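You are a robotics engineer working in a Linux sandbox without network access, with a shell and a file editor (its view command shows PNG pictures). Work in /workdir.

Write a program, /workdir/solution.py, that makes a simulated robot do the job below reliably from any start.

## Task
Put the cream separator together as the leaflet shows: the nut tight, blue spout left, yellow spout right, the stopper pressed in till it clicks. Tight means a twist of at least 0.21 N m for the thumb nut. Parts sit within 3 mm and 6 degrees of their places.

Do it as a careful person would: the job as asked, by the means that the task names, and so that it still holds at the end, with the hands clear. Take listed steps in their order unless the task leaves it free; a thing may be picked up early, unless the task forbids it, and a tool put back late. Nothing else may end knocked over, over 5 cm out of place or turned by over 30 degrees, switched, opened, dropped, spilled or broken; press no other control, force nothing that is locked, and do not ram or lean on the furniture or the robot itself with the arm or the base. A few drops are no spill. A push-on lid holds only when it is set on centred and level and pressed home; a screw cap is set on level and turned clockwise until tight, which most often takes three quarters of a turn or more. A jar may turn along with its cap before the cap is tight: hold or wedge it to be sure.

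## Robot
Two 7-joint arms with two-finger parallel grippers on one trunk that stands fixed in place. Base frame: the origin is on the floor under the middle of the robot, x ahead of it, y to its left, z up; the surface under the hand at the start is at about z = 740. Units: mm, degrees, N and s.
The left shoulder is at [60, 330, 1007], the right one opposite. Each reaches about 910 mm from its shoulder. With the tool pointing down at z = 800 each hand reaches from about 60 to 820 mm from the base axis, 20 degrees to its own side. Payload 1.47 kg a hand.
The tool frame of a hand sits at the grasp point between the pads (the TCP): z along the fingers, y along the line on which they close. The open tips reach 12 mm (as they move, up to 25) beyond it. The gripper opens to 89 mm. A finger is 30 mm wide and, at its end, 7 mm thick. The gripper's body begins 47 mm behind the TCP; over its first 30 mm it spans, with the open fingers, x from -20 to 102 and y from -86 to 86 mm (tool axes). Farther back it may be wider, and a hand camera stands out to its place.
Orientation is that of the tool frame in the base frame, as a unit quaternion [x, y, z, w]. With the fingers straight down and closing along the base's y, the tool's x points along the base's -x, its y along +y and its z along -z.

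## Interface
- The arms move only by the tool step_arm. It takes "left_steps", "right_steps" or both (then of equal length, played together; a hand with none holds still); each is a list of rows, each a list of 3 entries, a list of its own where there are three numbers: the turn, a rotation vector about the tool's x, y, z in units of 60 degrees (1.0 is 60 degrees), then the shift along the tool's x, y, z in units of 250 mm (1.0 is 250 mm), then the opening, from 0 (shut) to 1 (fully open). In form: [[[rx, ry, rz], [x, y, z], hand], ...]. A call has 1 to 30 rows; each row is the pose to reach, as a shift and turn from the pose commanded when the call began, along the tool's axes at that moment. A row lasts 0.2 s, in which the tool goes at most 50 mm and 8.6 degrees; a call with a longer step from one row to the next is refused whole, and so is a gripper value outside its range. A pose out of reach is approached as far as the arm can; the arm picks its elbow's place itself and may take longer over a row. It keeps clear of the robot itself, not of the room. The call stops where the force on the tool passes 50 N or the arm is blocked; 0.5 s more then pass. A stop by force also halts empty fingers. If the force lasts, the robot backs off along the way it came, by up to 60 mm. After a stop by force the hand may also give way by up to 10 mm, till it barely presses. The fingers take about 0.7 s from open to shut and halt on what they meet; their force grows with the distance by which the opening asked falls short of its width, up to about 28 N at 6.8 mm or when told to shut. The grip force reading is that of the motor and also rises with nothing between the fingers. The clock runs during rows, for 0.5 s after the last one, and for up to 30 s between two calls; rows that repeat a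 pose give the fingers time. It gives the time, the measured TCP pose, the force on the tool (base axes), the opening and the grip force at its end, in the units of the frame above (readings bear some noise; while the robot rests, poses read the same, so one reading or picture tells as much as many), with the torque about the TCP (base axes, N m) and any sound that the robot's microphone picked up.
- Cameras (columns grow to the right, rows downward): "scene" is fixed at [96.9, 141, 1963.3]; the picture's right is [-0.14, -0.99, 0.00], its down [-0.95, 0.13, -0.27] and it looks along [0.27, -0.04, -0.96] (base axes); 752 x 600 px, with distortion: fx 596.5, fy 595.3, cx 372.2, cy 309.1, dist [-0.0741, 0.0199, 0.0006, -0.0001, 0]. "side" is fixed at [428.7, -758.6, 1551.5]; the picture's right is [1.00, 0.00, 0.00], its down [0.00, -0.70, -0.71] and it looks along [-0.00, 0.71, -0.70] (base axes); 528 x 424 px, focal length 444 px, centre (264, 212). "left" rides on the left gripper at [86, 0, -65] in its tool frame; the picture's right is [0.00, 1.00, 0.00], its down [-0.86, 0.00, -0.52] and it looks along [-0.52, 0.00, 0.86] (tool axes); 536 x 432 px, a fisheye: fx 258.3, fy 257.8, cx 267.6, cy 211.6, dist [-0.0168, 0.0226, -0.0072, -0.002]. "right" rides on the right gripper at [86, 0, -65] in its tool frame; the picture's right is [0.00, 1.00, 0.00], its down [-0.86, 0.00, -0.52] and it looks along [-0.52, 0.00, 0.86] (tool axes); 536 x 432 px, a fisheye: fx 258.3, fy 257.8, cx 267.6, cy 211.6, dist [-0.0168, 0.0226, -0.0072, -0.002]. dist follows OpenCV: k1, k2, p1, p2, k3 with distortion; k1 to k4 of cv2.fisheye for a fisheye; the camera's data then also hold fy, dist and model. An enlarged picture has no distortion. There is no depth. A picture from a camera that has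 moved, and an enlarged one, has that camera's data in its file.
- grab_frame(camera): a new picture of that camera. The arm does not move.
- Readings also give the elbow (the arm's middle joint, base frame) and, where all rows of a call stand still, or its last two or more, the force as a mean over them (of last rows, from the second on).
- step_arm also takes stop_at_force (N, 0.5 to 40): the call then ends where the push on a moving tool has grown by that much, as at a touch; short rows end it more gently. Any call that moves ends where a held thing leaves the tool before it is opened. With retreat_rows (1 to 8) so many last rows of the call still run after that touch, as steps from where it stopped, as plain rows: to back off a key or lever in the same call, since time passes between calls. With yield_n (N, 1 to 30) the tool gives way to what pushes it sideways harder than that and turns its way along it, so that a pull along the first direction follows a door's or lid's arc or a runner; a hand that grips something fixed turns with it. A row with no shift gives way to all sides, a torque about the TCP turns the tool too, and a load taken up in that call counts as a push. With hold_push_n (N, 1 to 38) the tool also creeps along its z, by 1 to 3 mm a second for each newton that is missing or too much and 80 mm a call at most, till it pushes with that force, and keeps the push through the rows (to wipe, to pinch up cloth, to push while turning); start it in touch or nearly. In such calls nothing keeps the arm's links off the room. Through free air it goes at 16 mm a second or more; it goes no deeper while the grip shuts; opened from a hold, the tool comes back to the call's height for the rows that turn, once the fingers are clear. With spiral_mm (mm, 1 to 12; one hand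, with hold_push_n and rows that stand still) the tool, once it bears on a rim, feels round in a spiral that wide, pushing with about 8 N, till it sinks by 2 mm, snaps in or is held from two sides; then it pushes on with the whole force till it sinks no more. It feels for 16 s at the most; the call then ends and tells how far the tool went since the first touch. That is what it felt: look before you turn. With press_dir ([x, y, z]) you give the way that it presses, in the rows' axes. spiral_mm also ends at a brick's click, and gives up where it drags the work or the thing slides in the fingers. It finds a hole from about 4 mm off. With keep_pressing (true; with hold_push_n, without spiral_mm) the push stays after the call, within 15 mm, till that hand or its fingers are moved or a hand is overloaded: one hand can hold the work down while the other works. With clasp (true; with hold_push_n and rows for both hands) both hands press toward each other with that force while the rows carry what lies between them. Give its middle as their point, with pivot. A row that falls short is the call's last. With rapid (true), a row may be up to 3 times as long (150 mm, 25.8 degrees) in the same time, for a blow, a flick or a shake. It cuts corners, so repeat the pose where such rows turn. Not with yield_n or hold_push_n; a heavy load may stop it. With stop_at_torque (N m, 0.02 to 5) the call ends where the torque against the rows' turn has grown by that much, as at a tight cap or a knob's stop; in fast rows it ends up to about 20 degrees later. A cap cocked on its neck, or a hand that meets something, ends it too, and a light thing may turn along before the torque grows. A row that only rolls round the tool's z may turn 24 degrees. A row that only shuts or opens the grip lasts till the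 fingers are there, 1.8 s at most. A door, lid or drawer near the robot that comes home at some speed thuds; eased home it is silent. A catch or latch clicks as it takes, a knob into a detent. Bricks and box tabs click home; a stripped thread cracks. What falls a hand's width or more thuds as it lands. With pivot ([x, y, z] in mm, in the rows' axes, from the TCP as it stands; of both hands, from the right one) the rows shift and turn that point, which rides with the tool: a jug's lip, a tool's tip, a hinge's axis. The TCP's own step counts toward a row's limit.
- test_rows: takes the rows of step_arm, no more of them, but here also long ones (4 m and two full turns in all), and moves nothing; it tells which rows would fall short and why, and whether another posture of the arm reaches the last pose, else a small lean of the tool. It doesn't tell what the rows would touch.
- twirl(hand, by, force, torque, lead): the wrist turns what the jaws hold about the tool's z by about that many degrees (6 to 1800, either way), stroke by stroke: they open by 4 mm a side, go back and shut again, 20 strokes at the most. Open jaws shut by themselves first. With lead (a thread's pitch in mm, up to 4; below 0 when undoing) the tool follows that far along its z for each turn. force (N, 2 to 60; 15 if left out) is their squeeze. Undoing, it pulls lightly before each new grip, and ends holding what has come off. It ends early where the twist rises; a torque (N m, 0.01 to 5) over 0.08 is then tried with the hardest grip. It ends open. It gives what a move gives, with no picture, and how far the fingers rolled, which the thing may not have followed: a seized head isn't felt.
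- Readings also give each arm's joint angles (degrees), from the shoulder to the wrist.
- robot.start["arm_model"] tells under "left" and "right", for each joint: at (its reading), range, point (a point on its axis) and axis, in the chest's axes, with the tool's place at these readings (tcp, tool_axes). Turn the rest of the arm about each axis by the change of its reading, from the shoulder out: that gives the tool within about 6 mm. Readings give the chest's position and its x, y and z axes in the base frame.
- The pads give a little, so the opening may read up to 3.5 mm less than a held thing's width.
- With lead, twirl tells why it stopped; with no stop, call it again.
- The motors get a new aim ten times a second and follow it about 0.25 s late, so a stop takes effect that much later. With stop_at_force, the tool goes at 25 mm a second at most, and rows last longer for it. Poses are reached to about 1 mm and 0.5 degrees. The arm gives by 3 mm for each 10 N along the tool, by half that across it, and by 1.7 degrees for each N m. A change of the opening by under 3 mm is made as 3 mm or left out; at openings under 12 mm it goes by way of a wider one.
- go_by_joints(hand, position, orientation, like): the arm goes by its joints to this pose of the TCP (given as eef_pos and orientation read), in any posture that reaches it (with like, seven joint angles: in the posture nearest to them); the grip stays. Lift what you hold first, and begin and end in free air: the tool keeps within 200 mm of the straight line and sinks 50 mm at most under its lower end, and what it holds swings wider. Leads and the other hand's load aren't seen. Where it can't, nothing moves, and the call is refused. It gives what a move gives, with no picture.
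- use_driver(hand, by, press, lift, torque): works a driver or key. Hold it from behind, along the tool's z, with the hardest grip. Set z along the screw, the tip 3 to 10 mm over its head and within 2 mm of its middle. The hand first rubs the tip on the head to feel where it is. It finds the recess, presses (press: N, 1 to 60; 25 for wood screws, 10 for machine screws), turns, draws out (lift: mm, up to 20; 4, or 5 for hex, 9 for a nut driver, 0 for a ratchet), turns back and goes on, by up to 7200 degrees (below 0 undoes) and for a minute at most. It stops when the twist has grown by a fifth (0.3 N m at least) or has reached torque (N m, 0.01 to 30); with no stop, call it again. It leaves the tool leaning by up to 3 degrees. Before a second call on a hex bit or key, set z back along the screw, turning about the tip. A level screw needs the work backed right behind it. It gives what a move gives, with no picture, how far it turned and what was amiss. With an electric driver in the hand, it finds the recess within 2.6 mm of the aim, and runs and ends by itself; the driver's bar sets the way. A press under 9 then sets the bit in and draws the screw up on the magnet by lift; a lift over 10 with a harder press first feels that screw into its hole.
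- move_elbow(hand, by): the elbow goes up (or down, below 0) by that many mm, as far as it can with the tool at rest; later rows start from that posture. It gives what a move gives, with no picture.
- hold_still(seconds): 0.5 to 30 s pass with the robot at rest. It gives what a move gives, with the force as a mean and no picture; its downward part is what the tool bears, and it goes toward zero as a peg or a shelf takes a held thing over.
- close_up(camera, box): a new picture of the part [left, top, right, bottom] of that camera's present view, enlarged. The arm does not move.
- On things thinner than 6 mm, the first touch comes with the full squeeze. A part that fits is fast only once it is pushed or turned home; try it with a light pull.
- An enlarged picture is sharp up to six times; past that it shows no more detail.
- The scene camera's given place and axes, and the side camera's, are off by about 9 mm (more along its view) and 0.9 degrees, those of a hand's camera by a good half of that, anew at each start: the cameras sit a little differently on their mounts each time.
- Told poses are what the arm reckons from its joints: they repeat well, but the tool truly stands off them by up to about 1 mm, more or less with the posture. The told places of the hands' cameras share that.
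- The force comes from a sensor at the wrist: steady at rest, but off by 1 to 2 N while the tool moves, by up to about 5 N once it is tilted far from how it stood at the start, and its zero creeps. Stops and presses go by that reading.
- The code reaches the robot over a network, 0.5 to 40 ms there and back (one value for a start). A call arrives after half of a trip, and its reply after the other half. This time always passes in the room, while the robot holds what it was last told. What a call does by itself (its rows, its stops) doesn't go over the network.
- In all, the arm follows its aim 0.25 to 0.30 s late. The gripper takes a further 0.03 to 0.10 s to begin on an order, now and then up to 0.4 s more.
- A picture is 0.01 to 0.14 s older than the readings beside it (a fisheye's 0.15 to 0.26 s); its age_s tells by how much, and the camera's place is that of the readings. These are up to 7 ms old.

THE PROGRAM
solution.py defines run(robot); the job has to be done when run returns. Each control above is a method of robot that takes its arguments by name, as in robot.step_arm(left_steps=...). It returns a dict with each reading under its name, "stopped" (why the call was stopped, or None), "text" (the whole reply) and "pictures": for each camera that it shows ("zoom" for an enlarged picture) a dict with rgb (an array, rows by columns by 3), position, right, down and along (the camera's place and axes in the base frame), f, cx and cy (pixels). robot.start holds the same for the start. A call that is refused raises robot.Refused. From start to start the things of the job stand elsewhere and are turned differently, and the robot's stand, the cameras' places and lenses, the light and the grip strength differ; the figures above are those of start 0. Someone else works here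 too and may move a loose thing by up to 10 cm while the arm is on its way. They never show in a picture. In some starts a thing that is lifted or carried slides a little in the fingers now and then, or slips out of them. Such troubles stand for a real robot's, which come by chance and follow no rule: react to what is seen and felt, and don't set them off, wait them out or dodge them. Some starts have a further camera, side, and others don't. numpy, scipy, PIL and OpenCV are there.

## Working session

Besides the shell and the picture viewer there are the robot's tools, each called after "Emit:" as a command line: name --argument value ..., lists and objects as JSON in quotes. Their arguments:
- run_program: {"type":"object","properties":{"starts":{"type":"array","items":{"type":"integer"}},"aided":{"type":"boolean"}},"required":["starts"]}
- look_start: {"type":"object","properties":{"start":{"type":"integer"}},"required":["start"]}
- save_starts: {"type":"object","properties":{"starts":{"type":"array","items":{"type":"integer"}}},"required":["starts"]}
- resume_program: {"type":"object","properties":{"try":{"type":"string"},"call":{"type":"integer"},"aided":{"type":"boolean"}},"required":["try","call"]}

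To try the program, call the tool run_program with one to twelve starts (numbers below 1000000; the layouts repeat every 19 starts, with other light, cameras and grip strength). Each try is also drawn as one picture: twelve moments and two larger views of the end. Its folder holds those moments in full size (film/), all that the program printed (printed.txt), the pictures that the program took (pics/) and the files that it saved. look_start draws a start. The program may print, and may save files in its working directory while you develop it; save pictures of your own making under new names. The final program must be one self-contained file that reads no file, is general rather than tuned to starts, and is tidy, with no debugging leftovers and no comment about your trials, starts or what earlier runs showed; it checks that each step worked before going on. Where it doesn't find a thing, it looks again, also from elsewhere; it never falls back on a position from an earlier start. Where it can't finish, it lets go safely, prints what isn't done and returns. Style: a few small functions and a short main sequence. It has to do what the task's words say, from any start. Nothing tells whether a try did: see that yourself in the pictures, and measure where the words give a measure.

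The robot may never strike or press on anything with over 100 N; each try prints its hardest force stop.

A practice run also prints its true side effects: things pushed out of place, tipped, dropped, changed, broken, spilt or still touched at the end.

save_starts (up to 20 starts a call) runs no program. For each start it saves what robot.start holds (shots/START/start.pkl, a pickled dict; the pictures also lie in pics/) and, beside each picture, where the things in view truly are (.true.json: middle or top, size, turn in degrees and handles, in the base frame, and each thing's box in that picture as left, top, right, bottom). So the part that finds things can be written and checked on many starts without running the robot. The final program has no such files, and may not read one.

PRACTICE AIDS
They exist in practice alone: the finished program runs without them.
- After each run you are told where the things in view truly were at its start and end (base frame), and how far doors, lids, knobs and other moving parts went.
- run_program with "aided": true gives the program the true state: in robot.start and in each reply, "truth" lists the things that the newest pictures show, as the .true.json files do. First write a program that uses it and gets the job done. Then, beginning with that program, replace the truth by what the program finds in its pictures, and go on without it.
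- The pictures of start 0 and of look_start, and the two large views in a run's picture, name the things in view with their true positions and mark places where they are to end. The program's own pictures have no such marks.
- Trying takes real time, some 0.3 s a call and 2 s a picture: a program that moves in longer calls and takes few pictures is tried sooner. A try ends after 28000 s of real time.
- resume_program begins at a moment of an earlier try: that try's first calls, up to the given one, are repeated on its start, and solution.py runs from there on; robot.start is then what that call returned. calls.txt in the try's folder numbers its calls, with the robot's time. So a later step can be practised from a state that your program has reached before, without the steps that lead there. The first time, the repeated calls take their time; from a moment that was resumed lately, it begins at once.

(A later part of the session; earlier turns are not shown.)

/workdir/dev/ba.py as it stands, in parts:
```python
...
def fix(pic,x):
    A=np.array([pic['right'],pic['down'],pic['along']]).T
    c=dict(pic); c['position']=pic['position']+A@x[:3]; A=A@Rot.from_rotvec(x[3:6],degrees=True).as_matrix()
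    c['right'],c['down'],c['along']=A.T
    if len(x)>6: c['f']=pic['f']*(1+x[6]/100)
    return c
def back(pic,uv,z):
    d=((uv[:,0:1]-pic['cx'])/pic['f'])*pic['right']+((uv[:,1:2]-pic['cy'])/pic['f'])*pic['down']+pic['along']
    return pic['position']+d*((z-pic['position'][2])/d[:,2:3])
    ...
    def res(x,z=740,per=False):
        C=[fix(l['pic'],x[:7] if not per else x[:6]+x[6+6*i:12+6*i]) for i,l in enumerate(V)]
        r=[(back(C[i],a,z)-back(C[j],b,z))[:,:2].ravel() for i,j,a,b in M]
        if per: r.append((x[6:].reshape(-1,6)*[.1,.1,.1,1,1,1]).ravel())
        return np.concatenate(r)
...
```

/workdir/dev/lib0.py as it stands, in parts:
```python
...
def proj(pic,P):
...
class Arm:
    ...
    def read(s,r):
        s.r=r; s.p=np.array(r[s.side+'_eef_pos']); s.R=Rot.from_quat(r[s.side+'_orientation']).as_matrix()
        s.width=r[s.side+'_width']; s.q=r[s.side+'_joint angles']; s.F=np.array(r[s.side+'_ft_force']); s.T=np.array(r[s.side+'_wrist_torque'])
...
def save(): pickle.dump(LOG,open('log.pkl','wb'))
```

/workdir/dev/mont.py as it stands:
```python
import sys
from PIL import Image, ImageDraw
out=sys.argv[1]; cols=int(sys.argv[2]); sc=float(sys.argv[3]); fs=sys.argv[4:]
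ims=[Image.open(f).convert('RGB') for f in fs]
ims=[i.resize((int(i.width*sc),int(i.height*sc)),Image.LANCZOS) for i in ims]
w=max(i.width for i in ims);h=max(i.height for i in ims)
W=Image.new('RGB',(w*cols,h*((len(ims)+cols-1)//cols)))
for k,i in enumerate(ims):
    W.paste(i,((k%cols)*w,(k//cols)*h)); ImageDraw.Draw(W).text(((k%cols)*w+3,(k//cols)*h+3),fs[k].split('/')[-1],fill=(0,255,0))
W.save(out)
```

```bash
cd /workdir; python3 - <<'E'
import re
s=open('dev/ba.py').read()
s=s.replace("r=[(back(C[i],a,z)-back(C[j],b,z))[:,:2].ravel() for i,j,a,b in M]","r=[(back(C[i],a,z)-back(C[j],b,z))[:,:2].ravel()*(V[i]['pic']['position'][2]+V[j]['pic']['position'][2]-1480)/(C[i]['position'][2]+C[j]['position'][2]-2*z) for i,j,a,b in M]").replace("[.1,.1,.1,1,1,1]","[.3,.3,.3,3,3,3]")
open('dev/ba.py','w').write(s)
E
python3 dev/ba.py runs/005_start2/log.pkl; python3 - <<'E'
import pickle,numpy as np
from PIL import Image
L=pickle.load(open('runs/005_start2/log.pkl','rb'))
for i,l in enumerate(L):
    print(i,l['tag'],end='; ')
    Image.fromarray(l['pic']['rgb']).save(f'dev/t/{i:02d}.png')
E
python3 dev/mont.py dev/a.png 4 0.85 dev/t/{05,11,39,40,43,44,47,48,50,68,70,74}.png
```

```text
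left 6 3861 [-1.73  3.2  -5.14  0.05  0.1   0.11] 0.323336856516816
left f 3861 [-1.75  3.03 -5.58  0.02  0.11  0.11  0.2 ] 0.3194223266046691
left z 3861 [-1.66  2.56 -4.04  0.05  0.09  0.11 -1.27] 0.3031825929758807
left per 3906 [-1.46  3.17 -5.12  0.04  0.12  0.01 -0.73] 0.2087150598702802
[[ -0.73   0.48  -0.     0.05   0.05  -0.  ]
 [ -0.27   0.17  -0.02   0.03   0.01   0.01]
 [ -0.3    0.35  -0.22   0.03   0.03  -0.01]
 [  0.03  -0.11   0.09  -0.    -0.02  -0.01]
 [  0.11  -0.39  -0.23   0.01  -0.07   0.01]
 [ 10.93 -10.99  -5.99  -1.16  -1.11  -0.34]
 [  0.43   0.63   0.44  -0.01  -0.01   0.  ]
 [ -0.     0.02  -0.15  -0.04   0.03   0.  ]
 [ -0.18   0.09  -0.1    0.02   0.03  -0.03]
 [  0.08  -0.28   0.14  -0.08   0.01   0.01]
 [ -0.21   0.15   0.01   0.03  -0.02  -0.02]
 [  0.38  -0.08   0.     0.     0.03   0.01]
 [  0.15  -0.42   0.08  -0.06   0.02  -0.  ]
 [  1.16  -0.74   0.63  -0.1   -0.22   0.04]
 [ -0.27   0.14  -0.31   0.07  -0.06   0.01]]
right 6 4660 [ 3.04  1.22  0.74 -0.02 -0.02  0.05] 0.30037853605407144
right f 4660 [ 3.03  0.95 -0.74 -0.07 -0.02  0.05  0.45] 0.29907126210183105
right z 4660 [ 3.08  0.93  1.37 -0.03 -0.03  0.04 -0.6 ] 0.28848662239784173
right per 4693 [ 3.17  1.13  0.46 -0.08 -0.05  0.07  0.06] 0.1425404002513697
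[[ 0.06  0.09  0.1   0.06  0.06  0.03]
 [ 0.02 -0.07  0.04  0.1  -0.03 -0.03]
 [-0.    0.13 -0.16  0.07 -0.07 -0.06]
 [-0.19 -0.15  0.03 -0.03 -0.08 -0.05]
 [-0.08 -0.22  0.16 -0.08  0.03 -0.02]
 [-0.39 -0.    0.3  -0.06  0.04  0.01]
 [-0.04 -0.01 -0.26 -0.09 -0.04  0.01]
 [-0.15 -0.04 -0.13 -0.03  0.04  0.01]
 [ 0.29 -0.18 -0.05  0.07  0.06  0.01]
 [ 0.54  0.35  0.13  0.02 -0.02  0.03]
 [ 0.02  0.14 -0.16 -0.01 -0.01  0.03]]
0 base; 1 spindle; 2 base; 3 spindle; 4 base; 5 spindle; 6 base; 7 spindle; 8 base; 9 spindle; 10 base; 11 spindle; 12 bowl hood; 13 bowl hood; 14 wide; 15 steel cone; 16 steel cone; 17 wide; 18 brass cone; 19 brass cone; 20 wide; 21 milk float; 22 milk float; 23 wide; 24 thumb nut; 25 thumb nut; 26 wide; 27 tank stopper; 28 tank stopper; 29 wide; 30 tap block; 31 tap block; 32 wide; 33 rubber ring; 34 rubber ring; 35 wide; 36 bowl foot; 37 bowl foot; 38 wide; 39 fingers; 40 fingersz; 41 fingers; 42 fingersz; 43 fingers; 44 fingersz; 45 fingers; 46 fingersz; 47 fingers; 48 fingersz; 49 fingers; 50 fingersz; 51 rep; 52 rep; 53 rep; 54 rep; 55 rep; 56 base; 57 spindle; 58 base; 59 spindle; 60 base; 61 spindle; 62 base; 63 spindle; 64 base; 65 spindle; 66 base; 67 spindle; 68 tank stopper; 69 wide; 70 yellow spout; 71 yellow spout; 72 yellow spout; 73 wide; 74 milk tank; 75 milk tank; 76 milk tank; 77 wide; 78 float chamber; 79 float chamber; 80 float chamber; 81 wide; 82 blue spout; 83 blue spout; 84 blue spout; 85 wide; 
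```

View /workdir/dev/a.png

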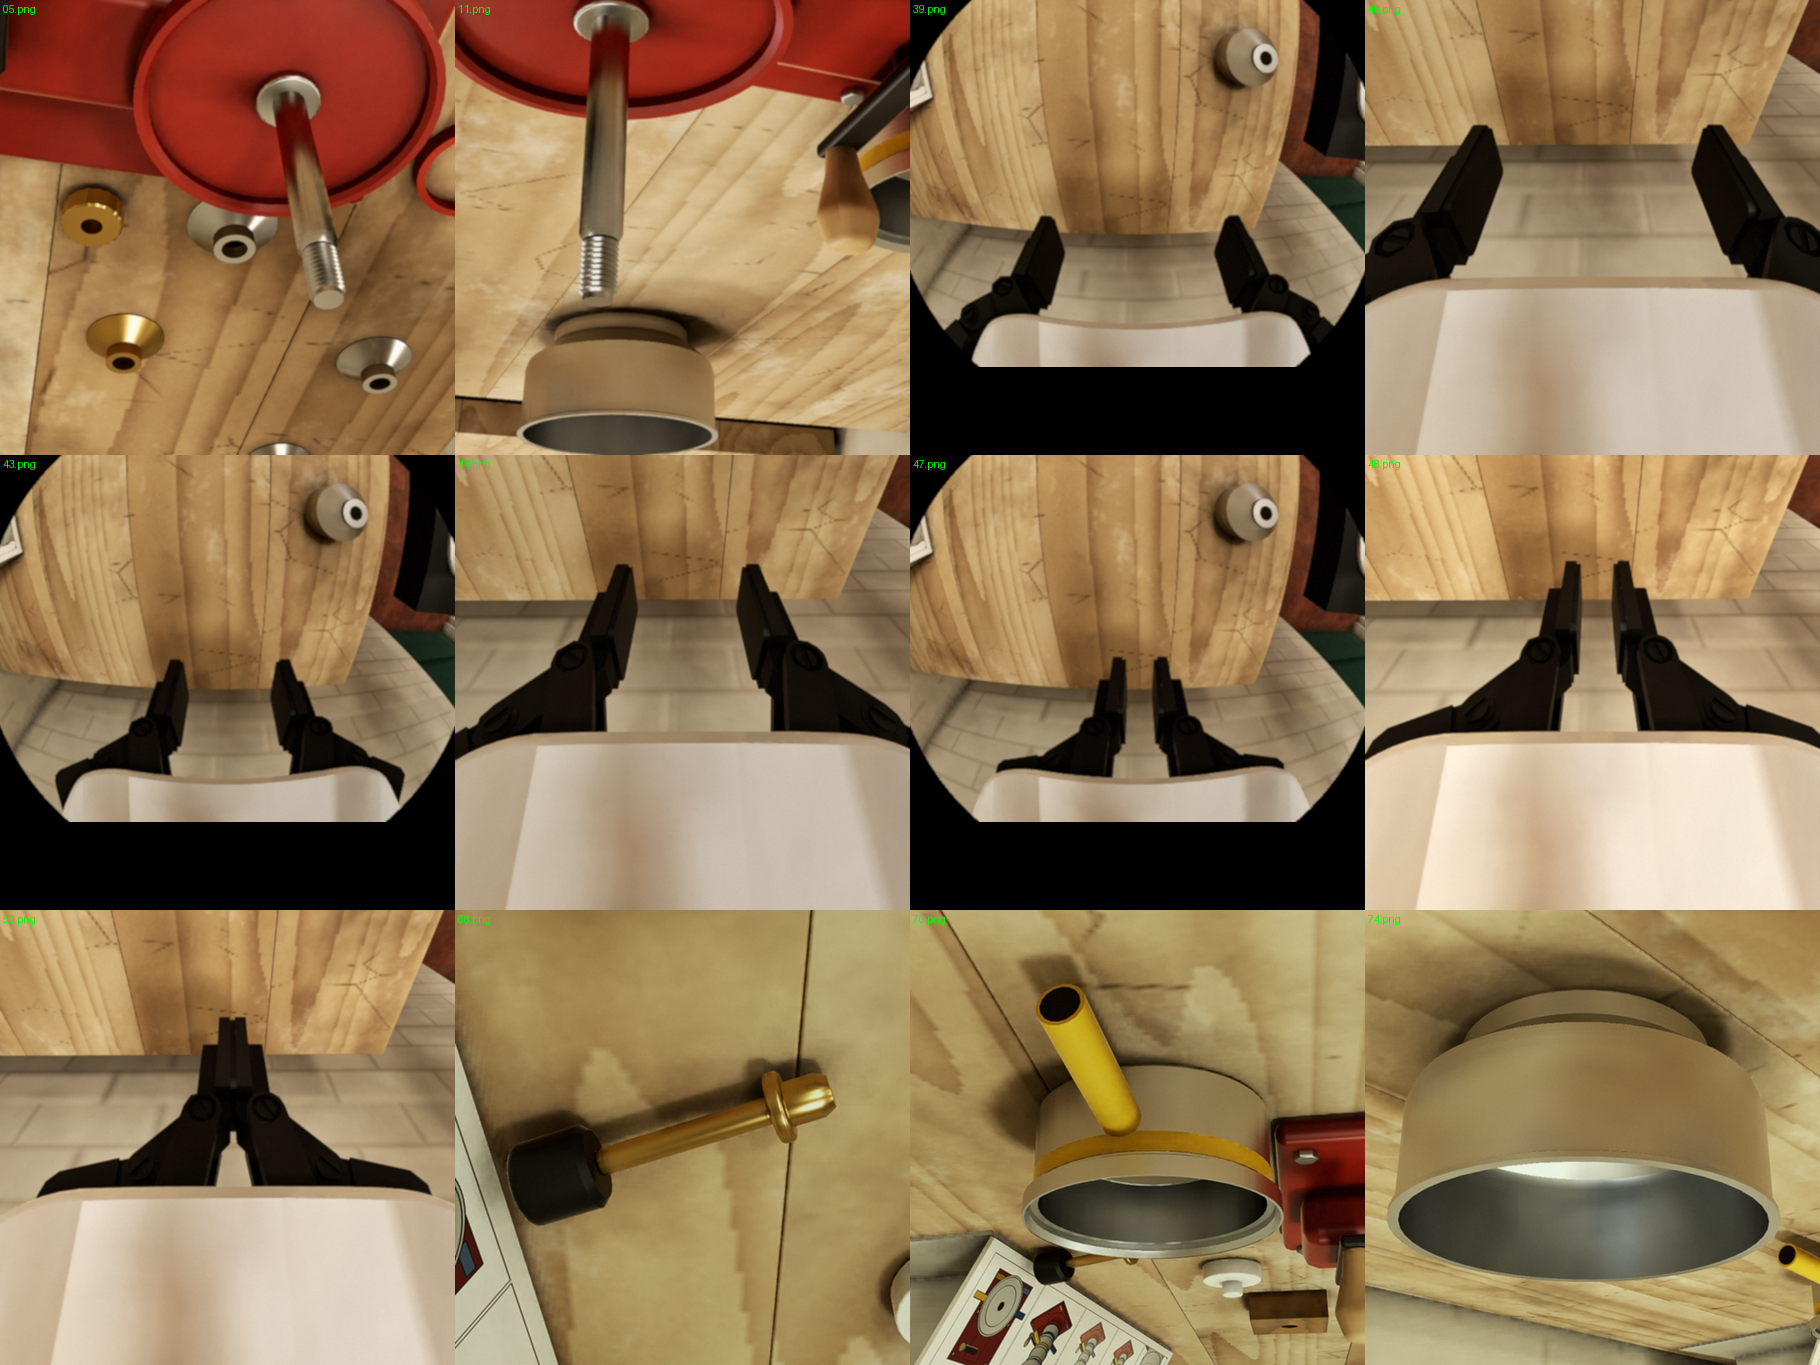

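```bash
cd /workdir; cat > dev/prof.py <<'E'
from ba import *
from scipy.ndimage import map_coordinates, maximum_filter
L=pickle.load(open('/workdir/runs/005_start2/log.pkl','rb')); cal=pickle.load(open('/workdir/dev/cal.pkl','rb'))
C=[fix(l['pic'],cal[l['side']]) for l in L]
def grad(c):
    if 'g' not in c:
        g=cv2.GaussianBlur(c['rgb'].astype(np.float32),(0,0),1.); c['g']=np.dstack([cv2.Sobel(g,-1,1,0)/8,cv2.Sobel(g,-1,0,1)/8])
    return c['g']
th=np.linspace(0,2*np.pi,120,endpoint=False)
def score(c,x,y,r,h):
    x,y,r,h=[np.asarray(a,float)[...,None] for a in np.broadcast_arrays(x,y,r,h)]
    f=lambda t: proj(c,np.stack([x+r*np.cos(t),y+r*np.sin(t),740+h+0*t],-1))
    uv=f(th); t=f(th+.01)-uv; t/=np.linalg.norm(t,axis=-1,keepdims=True)+1e-9
    m=uv.reshape(-1,120,2).astype(np.float32); G=grad(c)
    g=np.concatenate([np.dstack([cv2.remap(G[...,:3],m[k:k+30000],None,1),cv2.remap(G[...,3:],m[k:k+30000],None,1)]) for k in range(0,len(m),30000)]).reshape(uv.shape[:-1]+(6,))
    n=np.linalg.norm(g[...,:3]*t[...,1:]-g[...,3:]*t[...,:1],axis=-1); a=np.linalg.norm(g[...,:3]*t[...,:1]+g[...,3:]*t[...,1:],axis=-1)
    return np.sqrt(np.maximum(n-3*a-1,0)).mean(-1)
def centre(c,x,y,r,h,w=4):
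    for w,s in((w,w/20),(.3,.03)):
        X,Y=np.meshgrid(x+np.arange(-w,w,s),y+np.arange(-w,w,s)); S=score(c,X,Y,r,h); k=S.argmax(); x,y=X.flat[k],Y.flat[k]
    return x,y,S.max()
def merid(c,x,y,R,H0,H1,k):
    d=np.array([x,y])-c['position'][:2]; d/=np.linalg.norm(d); e=np.array([d[1],-d[0]])
    A,H=np.meshgrid(np.arange(-R,R,1/k),np.arange(H1,H0,-1/k))
    uv=proj(c,np.stack([x+A*e[0],y+A*e[1],740+H],-1)).astype(np.float32); o=cv2.remap(c['rgb'],uv,None,cv2.INTER_CUBIC)
    for a in range(-100,100,5):
        for h in range(-10,200,5):
            cv2.circle(o,(int((a+R)*k),int((H1-h)*k)),1 if a%10 or h%10 else 2,(0,255,0) if a and h else (0,0,255),-1)
    return o
if __name__=='__main__':
    ims=[]
    for n,vs,x,y,r,h,R,H in [('hood',[12,13],343,350,6.5,56,32,60),('cone',[15,16],353,120,6.5,17.5,26,22),('brass',[18,19],510,125,6.5,17.5,26,22),('float',[21,22],657,48,20,12,24,26),('nut',[24,25],541,18,5.3,15,18,18),('ring',[33,34],363,-44,29,8,32,12),('foot',[36,37],323,-156,6.5,30,32,34),
        ('yellow',[70,71,72],672.8,-193,54.5,48,58,52),('tank',[74,75,76],622,-565,70.5,75,74,78),('chamber',[78,79,80],385,-502,54.5,42,58,46),('blue',[82,83,84],333.5,-290,54.5,51,58,54)]:
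        if r<10:
            r=max(np.arange(r-1,r+1,.1),key=lambda r:sum(centre(C[v],x,y,r,h,3)[2] for v in vs))
        cs=[centre(C[v],x,y,r,h) for v in vs]; print(n,round(r,1),np.array(cs).round(1).tolist())
        Rg,Hg=np.meshgrid(np.arange(3,R,.2),np.arange(-1,H,.2)); S=sum(score(C[v],c[0],c[1],Rg,Hg) for v,c in zip(vs,cs))/len(vs)
        pk=np.argwhere((S==maximum_filter(S,7))); pk=sorted(pk,key=lambda p:-S[tuple(p)])[:14 if R>50 else 9]
        print('   ',' '.join(f"({Rg[tuple(p)]:.1f},{Hg[tuple(p)]:.1f}):{S[tuple(p)]:.1f}" for p in pk))
        ims.append(merid(C[vs[0]],*cs[0][:2],*((35,-10,60,7) if R<50 else (81.66,-40,123.33,3)))[:490,:490])
    for v in (0,2,6,8,56,58,60,62): 
        print(max(((*centre(C[v],505,-100,r,h,25),r,h) for r in(54,55) for h in (48,)),key=lambda a:a[2]))
    ims.append(ims[0]*0)
    cv2.imwrite('/workdir/dev/a.png',np.vstack([np.hstack(ims[k:k+4]) for k in(0,4,8)])[...,::-1])
E
cd dev; time python3 prof.py
```

```text
hood 6.6 [[342.6, 349.5, 7.4], [342.7, 350.0, 7.5]]
    (6.6,56.0):7.4 (13.0,56.0):5.5 (29.0,32.8):3.4 (13.0,51.0):2.3 (9.8,58.0):1.5 (8.2,58.8):1.5 (15.0,54.8):1.4 (8.6,53.0):1.2 (3.2,50.0):1.1
cone 6.6 [[352.3, 120.5, 7.1], [352.3, 120.3, 4.1]]
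    (6.6,17.4):5.5 (23.6,1.0):3.5 (10.4,17.4):3.0 (10.6,10.4):2.5 (6.6,10.2):1.3 (8.6,16.0):1.3 (4.8,13.6):1.2 (3.6,15.4):1.2 (8.4,18.8):1.2
brass 6.6 [[509.3, 125.0, 5.8], [509.3, 125.1, 5.8]]
    (6.6,17.6):5.7 (10.4,17.4):3.7 (23.4,1.0):3.0 (10.6,10.4):2.6 (7.6,19.4):1.3 (7.8,15.4):1.2 (4.8,13.6):1.1 (9.4,19.6):1.1 (9.6,15.4):1.1
float 20 [[656.1, 48.1, 4.2], [656.2, 47.9, 5.3]]
    (19.8,12.0):4.8 (6.8,22.0):2.8 (19.8,2.2):2.5 (22.2,8.4):1.3 (7.0,13.4):1.3 (23.8,5.6):1.1 (23.0,9.8):0.8 (15.0,19.4):0.8 (11.2,24.8):0.7
nut 5.3 [[540.7, 17.9, 5.8], [540.9, 17.8, 5.1]]
    (5.2,15.0):5.3 (13.8,15.0):2.2 (15.2,14.0):1.7 (3.0,5.0):0.8 (9.4,17.8):0.8 (4.6,2.4):0.7 (7.8,10.8):0.6 (11.6,11.0):0.6 (6.0,7.4):0.6
ring 29 [[362.3, -44.4, 4.5], [362.4, -44.1, 3.2]]
    (25.0,8.0):4.1 (29.0,8.0):3.9 (29.0,0.2):1.7 (25.4,-0.2):1.5 (22.4,2.0):1.4 (27.2,6.4):1.3 (26.4,5.8):1.3 (28.2,5.8):1.2 (26.8,9.6):1.2
foot 6.6 [[323.4, -155.4, 7.3], [323.3, -155.4, 6.4]]
    (6.6,30.0):6.8 (29.0,10.0):3.3 (10.4,30.0):3.2 (10.6,26.4):3.1 (24.2,17.4):2.9 (8.0,27.8):1.4 (24.4,10.2):1.3 (11.6,28.4):1.2 (26.4,14.8):1.1
yellow 54.5 [[671.8, -192.9, 2.8], [672.7, -193.4, 2.6], [672.8, -193.1, 3.8]]
    (53.0,47.6):4.3 (47.8,41.2):3.9 (33.8,17.0):3.8 (50.8,44.4):3.8 (54.2,47.6):3.7 (33.8,18.4):3.7 (51.2,41.4):3.2 (51.4,40.2):3.0 (35.6,17.4):2.7 (51.8,37.6):2.7 (54.6,40.4):2.7 (54.2,42.8):2.5 (54.2,39.0):2.5 (53.4,43.4):2.5
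tank 70.5 [[619.9, -563.4, 3.8], [621.1, -568.7, 2.1], [624.2, -563.5, 2.9]]
    (70.4,74.8):3.0 (7.8,3.8):1.7 (8.0,-1.0):1.7 (73.8,52.2):1.7 (72.6,-0.8):1.6 (69.2,27.0):1.6 (65.4,74.8):1.4 (62.6,33.4):1.4 (7.2,10.0):1.4 (65.6,76.6):1.3 (65.4,77.8):1.3 (66.8,30.0):1.2 (5.8,25.6):1.2 (51.0,11.8):1.2
chamber 54.5 [[384.7, -504.3, 3.2], [384.4, -502.3, 4.0], [384.6, -502.3, 3.5]]
    (52.8,42.0):4.9 (54.0,41.6):4.8 (51.4,34.6):3.6 (51.0,38.6):3.4 (47.8,35.6):3.3 (53.4,38.4):3.1 (54.6,34.6):2.9 (47.2,38.8):2.5 (52.0,31.2):2.4 (49.0,30.6):2.2 (21.4,10.2):2.2 (45.6,44.6):2.2 (22.8,8.6):2.1 (21.6,15.4):2.1
blue 54.5 [[335.0, -291.1, 3.9], [333.4, -290.1, 4.4], [331.9, -290.7, 3.2]]
    (52.4,51.2):4.5 (54.2,50.8):4.4 (52.2,47.0):3.3 (53.6,42.0):3.2 (47.8,44.6):3.2 (34.4,18.6):3.0 (33.8,17.4):2.9 (48.6,49.0):2.7 (49.4,43.2):2.5 (54.8,43.8):2.5 (50.8,40.8):2.5 (50.8,44.8):2.4 (54.0,38.4):2.4 (32.0,19.4):2.3
(np.float64(483.93), np.float64(-98.48), np.float64(2.1255208103315613), 55, 48)
(np.float64(479.7), np.float64(-94.73), np.float64(2.2867104234214675), 55, 48)
(np.float64(479.7), np.float64(-100.98), np.float64(2.9853325180838803), 54, 48)
(np.float64(481.37), np.float64(-100.12), np.float64(3.5463890309944044), 55, 48)
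(np.float64(484.7), np.float64(-101.31), np.float64(2.5582608570049716), 55, 48)
(np.float64(479.7), np.float64(-105.12), np.float64(3.3455084016566956), 55, 48)
(np.float64(479.7), np.float64(-101.46), np.float64(3.2763260575570614), 54, 48)
(np.float64(479.7), np.float64(-97.35), np.float64(2.616951363409487), 54, 48)
real	0m38.742s
user	0m32.438s
sys	0m7.670s
```

View /workdir/dev/a.png

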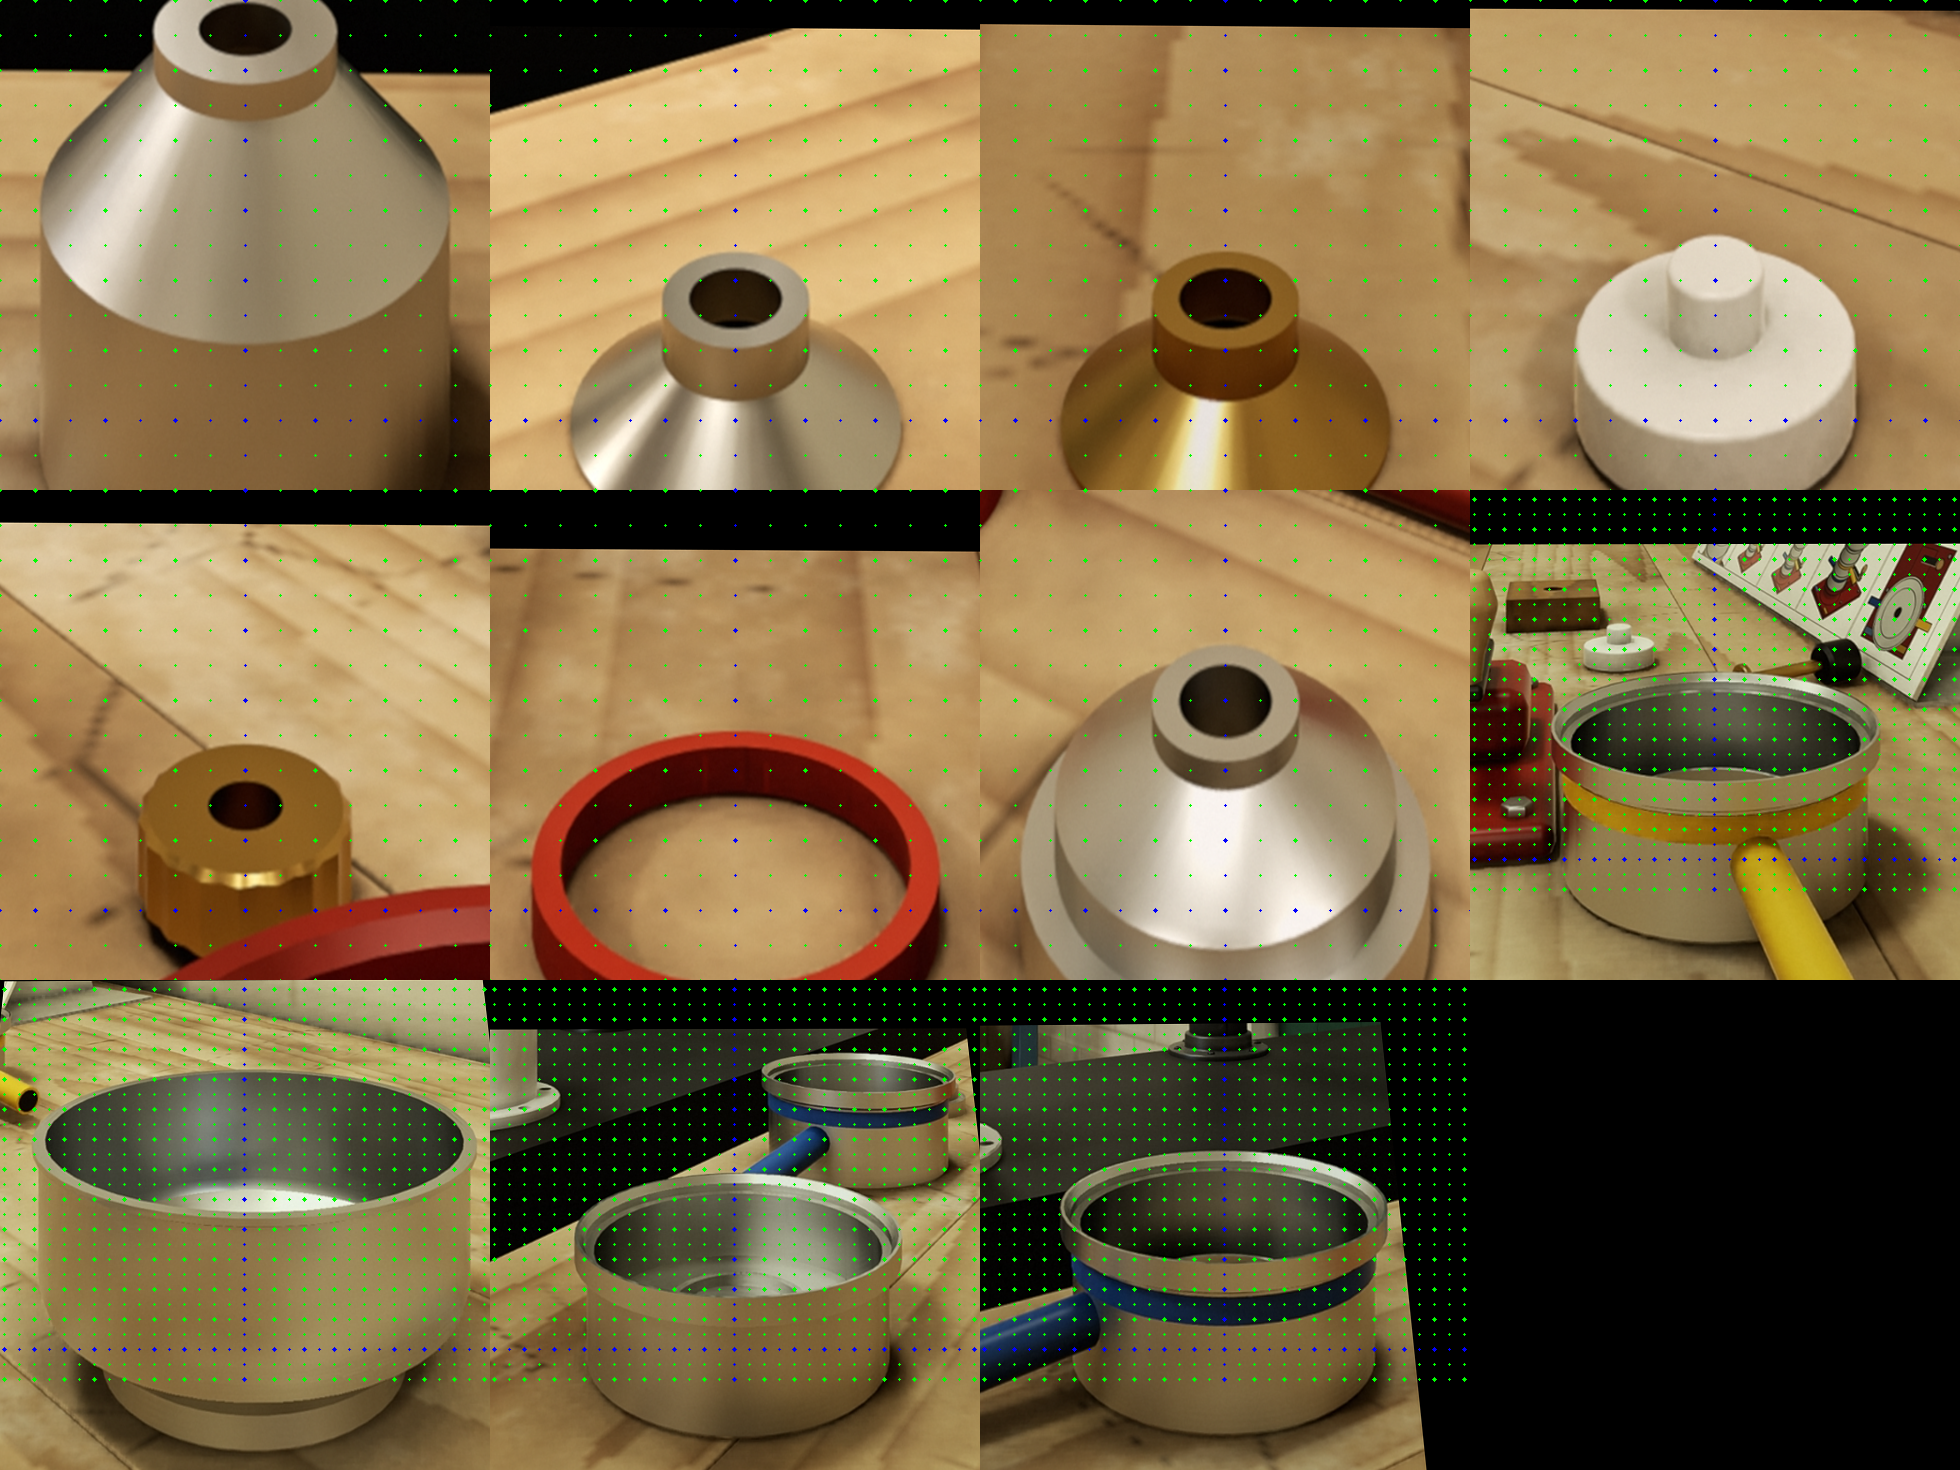

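```bash
cd /workdir/dev; cat > prof2.py <<'E'
from prof import *
def centre2(c,x,y,cs,w=3):
    for w,s in((w,w/15),(.3,.05)):
        X,Y=np.meshgrid(x+np.arange(-w,w,s),y+np.arange(-w,w,s)); S=sum(score(c,X,Y,r,h) for r,h in cs); k=S.argmax(); x,y=X.flat[k],Y.flat[k]
    return x,y,S.max()
def peaks(vs,cs,R,H,n=18,H0=-1):
    Rg,Hg=np.meshgrid(np.arange(3,R,.2),np.arange(H0,H,.25)); S=sum(score(C[v],c[0],c[1],Rg,Hg) for v,c in zip(vs,cs))/len(vs)
    pk=np.argwhere((S==maximum_filter(S,7))); pk=sorted(pk,key=lambda p:-S[tuple(p)])
    for lo,hi in((0,15),(15,45),(45,99)): print('   ',' '.join([f"({Rg[tuple(p)]:.1f},{Hg[tuple(p)]:.1f}):{S[tuple(p)]:.1f}" for p in pk if lo<Rg[tuple(p)]<=hi][:9]))
for n,vs,x,y,cc,R,H in [('yellow',[71,72],672.8,-193,[(54.3,47.7),(52.8,47.7),(47.8,41.2)],58,52),('tank',[75,76],622,-565,[(70.5,75),(66.5,75)],74,78),('chamber',[79,80],385,-502,[(54.3,42),(52.8,42),(47.8,35.5)],58,46),('blue',[83,84],333.5,-290,[(54.3,51),(52.8,51),(47.8,44.5)],58,54)]:
    cs=[centre2(C[v],x,y,cc) for v in vs]; print(n,np.array(cs).round(1).tolist()); peaks(vs,cs,R,H)
vs=[0,2,6,8,56,58,60,62]
peaks(vs[:4],[(470,-100)]*4,60,80,H0=30)
ims=[merid(C[v],470,-100,60,30,170,5) for v in (11,67)]
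def top(c,x,y,R,h,k):
    X,Y=np.meshgrid(np.arange(R,-R,-1/k),np.arange(R,-R,-1/k),indexing='ij')
    o=cv2.remap(c['rgb'],proj(c,np.stack([x+X,y+Y,740+h+0*X],-1)).astype(np.float32),None,cv2.INTER_CUBIC)
    st=10 if R>70 else 5
    for a in range(-200,200,st):
        for b in range(-200,200,st): cv2.circle(o,(int((R-b)*k),int((R-a)*k)),1 if a%(2*st) or b%(2*st) else 2,(0,255,0) if a and b else (0,0,255),-1)
    return o
ims.append(top(C[68],741,-15,50,10,7))
i2=[top(C[8],510,-100,125,14,2.8)]
c=C[58]; X,H=np.meshgrid(np.arange(-80,170,1/2.4),np.arange(200,-91.5,-1/2.4)); o=cv2.remap(c['rgb'],proj(c,np.stack([470+X,-100+0*X,740+H],-1)).astype(np.float32),None,2); i2.append(o)
i2.append(cv2.resize(C[66]['rgb'][::-1,::-1],(700,700)))
a=np.hstack([i[:700] for i in ims]);b=np.hstack([i[:700] for i in i2])
cv2.imwrite('a.png',np.vstack([a[:,:1900],b[:,:1900]])[...,::-1])
E
time python3 prof2.py
```

```text
yellow [[672.6, -193.3, 11.7], [672.5, -193.4, 15.7]]
    (8.4,43.5):0.6 (10.0,42.0):0.6 (13.4,39.0):0.5 (6.8,45.0):0.5 (11.6,20.8):0.3 (12.4,22.0):0.3 (12.8,18.8):0.3 (11.2,23.5):0.3 (6.0,25.5):0.3
    (33.8,17.0):5.9 (35.4,17.5):3.8 (34.0,-1.0):2.5 (33.2,0.8):2.4 (33.0,6.5):1.9 (37.8,14.8):1.8 (37.6,3.8):1.7 (34.6,4.2):1.5 (35.4,39.5):1.4
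    (53.0,47.2):4.9 (47.8,41.2):4.8 (54.2,47.0):4.6 (51.0,44.2):4.6 (51.0,41.2):4.2 (52.6,36.8):3.4 (54.4,41.2):3.3 (54.0,36.0):2.9 (53.0,42.5):2.9
tank [[620.4, -564.6, 3.4], [621.0, -564.8, 5.3]]
    (6.8,23.8):2.3 (6.8,29.5):2.0 (7.0,26.5):2.0 (6.8,19.5):1.7 (9.4,25.5):1.7 (6.2,39.0):1.5 (4.4,23.2):1.3 (7.6,40.5):1.3 (12.2,30.5):1.2
    (44.8,27.5):0.9 (39.0,54.5):0.9 (41.6,52.0):0.8 (44.6,16.5):0.7 (44.6,68.5):0.7 (44.2,76.0):0.7 (44.4,72.2):0.7 (44.8,65.0):0.7 (38.2,57.5):0.7
    (66.4,75.5):2.7 (70.6,73.5):2.2 (68.0,26.8):2.1 (68.2,67.2):1.8 (46.8,14.2):1.8 (65.0,28.8):1.7 (68.6,64.2):1.7 (69.6,58.5):1.5 (64.4,31.8):1.5
chamber [[384.8, -502.6, 13.7], [384.8, -502.3, 15.6]]
    (11.8,28.0):0.6 (8.8,31.8):0.6 (4.4,37.0):0.5 (5.8,35.2):0.5 (3.0,42.5):0.4 (11.8,23.8):0.4 (8.6,28.0):0.4 (12.6,23.0):0.4 (4.0,33.8):0.3
    (21.2,11.0):3.2 (22.6,9.2):3.1 (21.4,16.0):3.1 (22.2,13.2):2.7 (21.6,8.0):2.5 (24.2,12.0):2.3 (19.6,18.5):2.1 (24.0,16.0):1.7 (41.4,15.5):1.5
    (52.8,41.8):5.8 (54.0,42.0):5.7 (51.0,35.5):4.7 (47.8,35.5):4.2 (50.8,39.0):4.0 (54.6,35.2):3.7 (52.2,31.0):3.6 (48.8,31.2):3.2 (47.2,39.0):3.1
blue [[333.4, -290.2, 15.1], [333.8, -290.4, 15.7]]
    (14.2,39.5):0.6 (9.0,45.0):0.6 (7.8,46.2):0.6 (12.4,20.8):0.5 (11.4,42.8):0.5 (13.6,22.8):0.5 (4.0,50.0):0.4 (3.0,51.0):0.4 (11.6,24.8):0.4
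    (33.6,17.5):7.0 (35.4,17.8):2.7 (33.2,1.0):2.6 (37.6,15.0):2.1 (32.2,-1.0):1.9 (37.2,13.2):1.8 (39.6,12.8):1.8 (36.8,26.5):1.6 (39.0,11.5):1.6
    (54.0,50.5):5.6 (52.6,51.8):5.5 (47.8,44.5):5.4 (51.0,44.5):5.3 (51.0,47.8):4.8 (52.6,39.8):4.6 (54.6,44.2):3.3 (53.8,41.8):2.9 (50.8,36.0):2.9
    (6.4,34.5):0.8 (7.4,36.0):0.8 (10.0,70.8):0.7 (9.6,72.2):0.7 (3.2,30.0):0.7 (3.0,43.2):0.6 (3.0,42.2):0.6 (3.2,44.5):0.6 (3.0,40.2):0.6
    (44.8,58.5):1.1 (43.8,56.5):1.1 (44.2,57.5):1.1 (42.0,49.0):0.8 (33.4,71.5):0.5 (43.2,70.8):0.5 (29.0,75.0):0.4 (31.0,68.2):0.4 (34.6,74.8):0.4
    (59.4,41.8):1.2 (54.8,45.0):1.2 (56.4,43.2):1.1 (55.4,37.2):1.1 (55.8,40.2):1.1 (46.4,54.8):1.1 (47.8,50.2):1.1 (54.2,33.8):1.0 (53.2,40.0):1.0
real	0m19.368s
user	0m14.668s
sys	0m5.214s
```

View /workdir/dev/a.png

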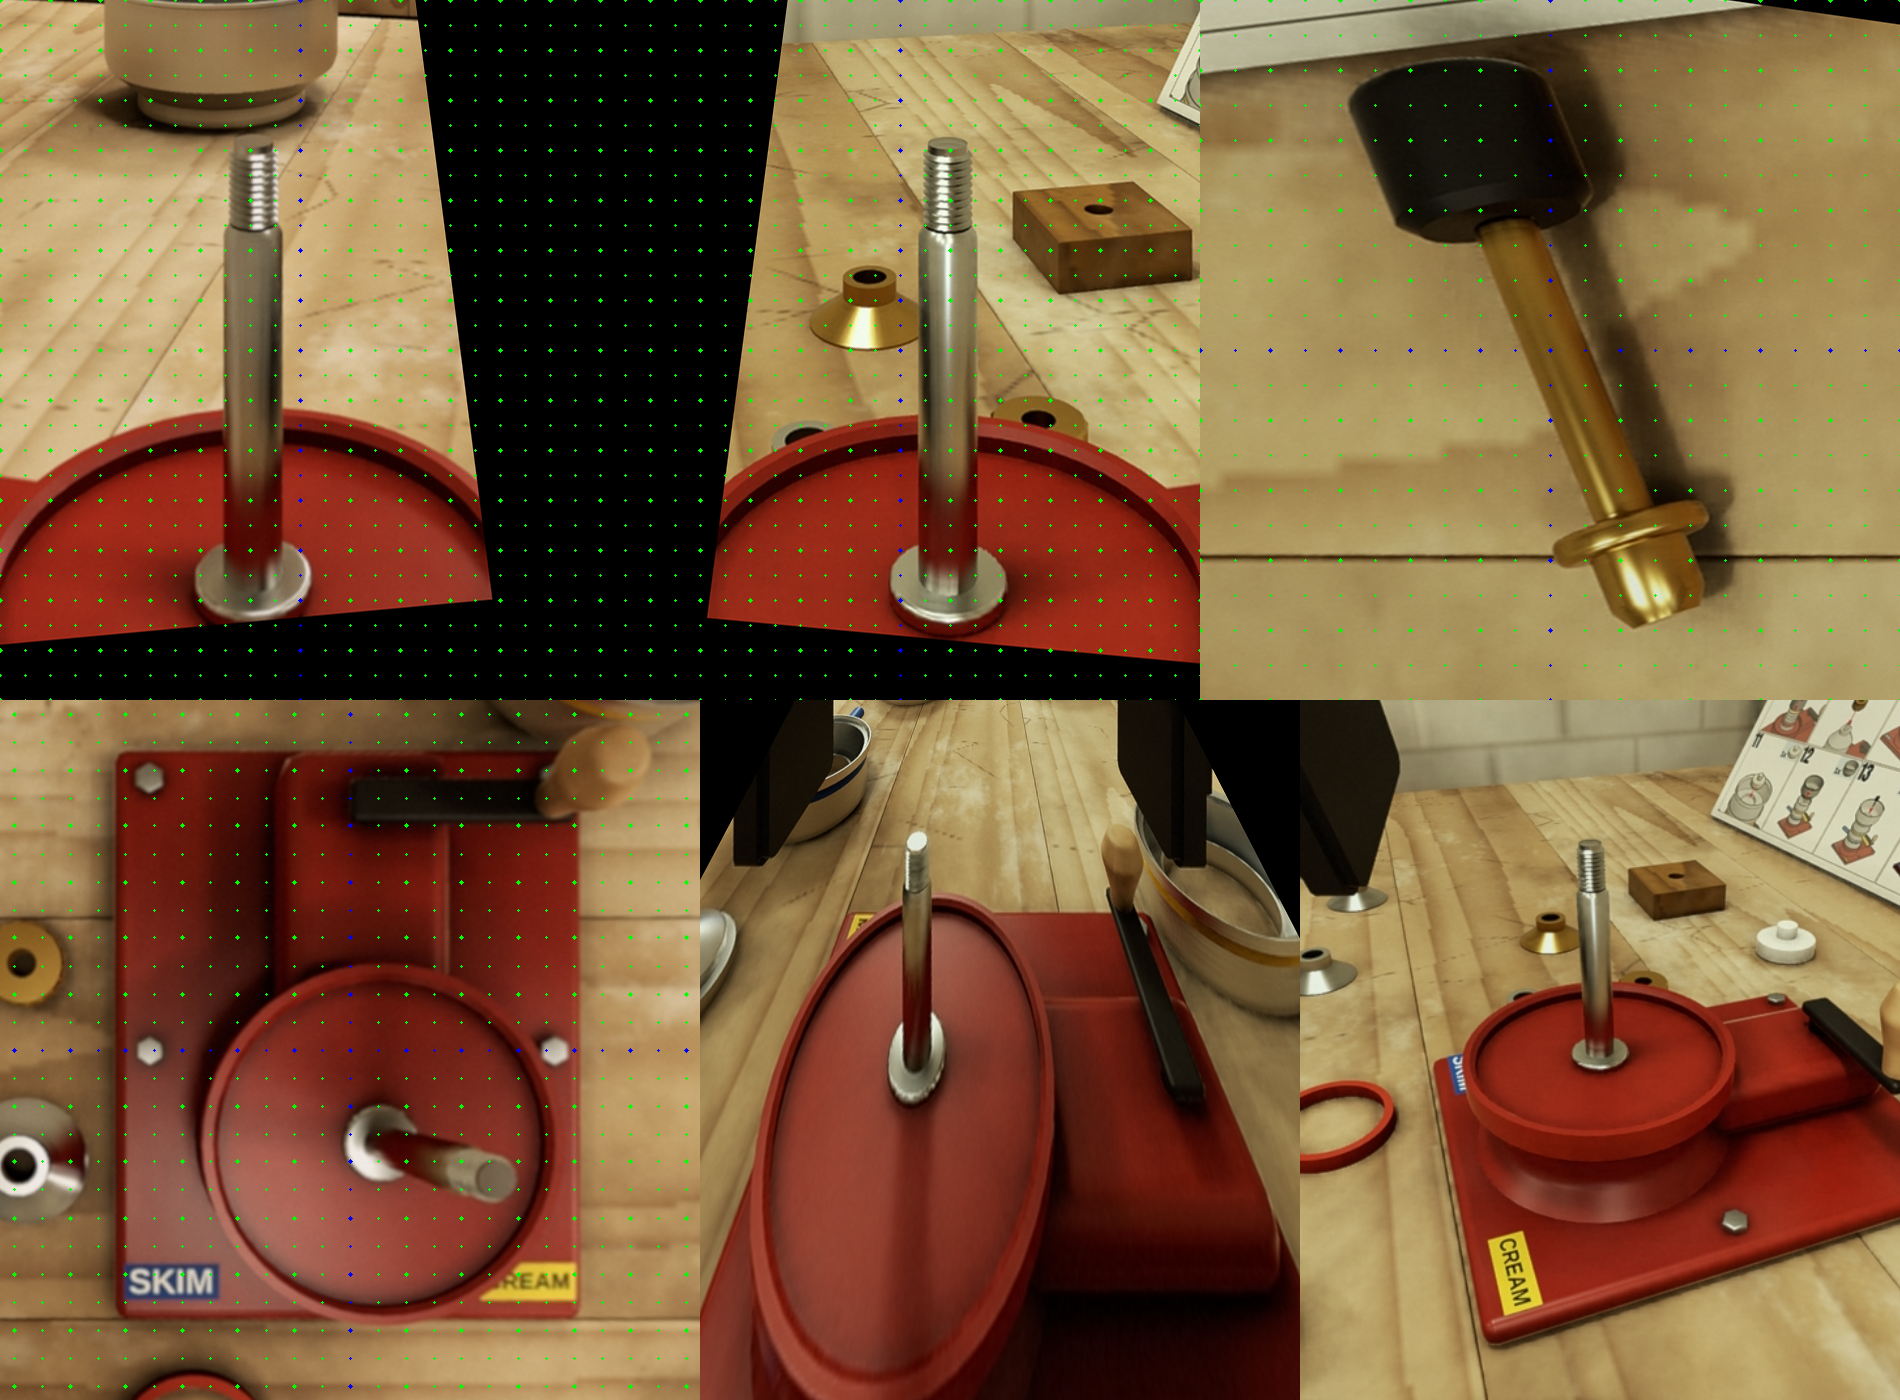

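```bash
cd /workdir/dev; sed -n 1,9p prof2.py > prof3.py; sed -n '/^def top/,/return o/p' prof2.py >> prof3.py; cat prof3.py - > p4.py <<'E'
vs=[0,2,6,8,56,58,60,62,10,66]
peaks(vs,[(480,-100)]*10,62,70,H0=5)
peaks([1,3,7,9,57,59,61,63],[(480,-100)]*10,8,150,H0=110)
cc=[(70.5,74.5),(66.5,74.5)]
vs=[74,75,76]
cs=[centre2(C[v],622,-565,cc) for v in vs]; print(np.array(cs)); peaks(vs,[(621.7,-564.8)]*3,74,78)
ims=[merid(C[67],480,-100,60,30,170,5), top(C[76],621.7,-564.8,70,74.5,5), top(C[76],621.7,-564.8,20,26,17.5)]
def mix(vs,h): return np.mean([top(C[v],480,-100,140,h,2.5) for v in vs],0).astype(np.uint8)
for h in np.arange(9,17,.5):
    o=np.array([top(C[v],427,-38,20,h,4).mean(2) for v in (0,8,10,56,58)]); o-=o.mean((1,2),keepdims=True); print(h,round(o.std(0).mean(),1),end='; ')
i2=[mix((8,),12)]
c=C[6]; Y,H=np.meshgrid(np.arange(-175,175,1/2),np.arange(250,-100,-1/2)); 
i2.append(np.mean([cv2.remap(c['rgb'],proj(c,np.stack([590+0*Y,-100-Y,740+H],-1)).astype(np.float32),None,2) for c in (C[0],C[56],C[10])],0).astype(np.uint8))
c=C[46]; l=L[46]; Y,Z=np.meshgrid(np.arange(-50,50,.2),np.arange(-60,80,.2)); o=cv2.remap(c['rgb'],proj(c,np.stack([15+0*Y,Y,Z],-1)@l['R'].T+l['p']).astype(np.float32),None,2); o=(255*(o/255)**.5).astype(np.uint8); o[::25,::25]=(0,255,0); o[300,::5]=255;o[::5,250]=255; i2.append(o)
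a=np.hstack([i[:700] for i in ims]);b=np.hstack([i[:700] for i in i2])
cv2.imwrite('a.png',np.vstack([a[:,:1900],b[:,:1900]])[...,::-1])
E
python3 p4.py
```

```text
    (11.8,53.0):3.7 (5.4,53.5):1.3 (5.6,47.5):1.0 (4.4,49.8):0.9 (3.0,45.5):0.8 (3.0,39.0):0.8 (4.0,40.8):0.8 (5.8,62.0):0.6 (6.8,39.0):0.5
    (40.4,17.8):0.4 (38.6,16.0):0.4 (41.4,20.2):0.4 (37.2,13.5):0.4 (37.4,25.5):0.2 (38.6,23.8):0.2 (36.0,18.0):0.2 (17.6,69.8):0.2 (37.0,19.8):0.2
    (52.0,52.2):3.0 (56.0,55.5):3.0 (53.0,56.0):2.9 (50.6,49.8):2.4 (52.4,47.5):2.2 (55.8,43.8):2.0 (56.4,46.2):1.9 (59.4,47.8):1.2 (55.8,11.2):0.7
    (3.8,141.2):2.5 (4.6,124.5):1.2 (6.0,121.5):0.6 (5.0,135.2):0.6 (5.0,131.5):0.5 (3.4,132.8):0.5 (6.2,113.5):0.4 (3.2,131.0):0.4 (6.0,110.2):0.4
    
    
[[ 624.55 -565.75    6.58]
 [ 621.05 -563.6     3.96]
 [ 620.7  -564.85    5.23]]
    (7.0,21.8):2.5 (7.0,28.5):1.7 (8.8,20.5):1.2 (6.6,6.2):1.1 (6.2,37.8):1.1 (5.2,44.0):1.0 (9.8,50.0):1.0 (9.4,42.2):0.9 (5.6,41.5):0.9
    (42.2,38.8):0.7 (43.8,37.8):0.6 (36.4,61.0):0.6 (37.0,59.5):0.5 (38.4,54.2):0.5 (33.0,59.8):0.5 (40.4,52.5):0.5 (28.8,34.0):0.5 (37.4,57.8):0.5
    (67.6,74.8):3.7 (67.8,25.5):2.3 (71.6,74.5):2.2 (65.8,27.8):1.9 (49.4,10.2):1.7 (47.8,12.0):1.6 (49.2,0.2):1.6 (69.0,67.2):1.4 (70.4,57.8):1.1
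9.0 21.0; 9.5 20.6; 10.0 20.0; 10.5 19.2; 11.0 18.2; 11.5 17.2; 12.0 16.4; 12.5 16.5; 13.0 17.6; 13.5 18.7; 14.0 19.5; 14.5 20.1; 15.0 20.4; 15.5 20.7; 16.0 21.0; 16.5 21.3; 
```

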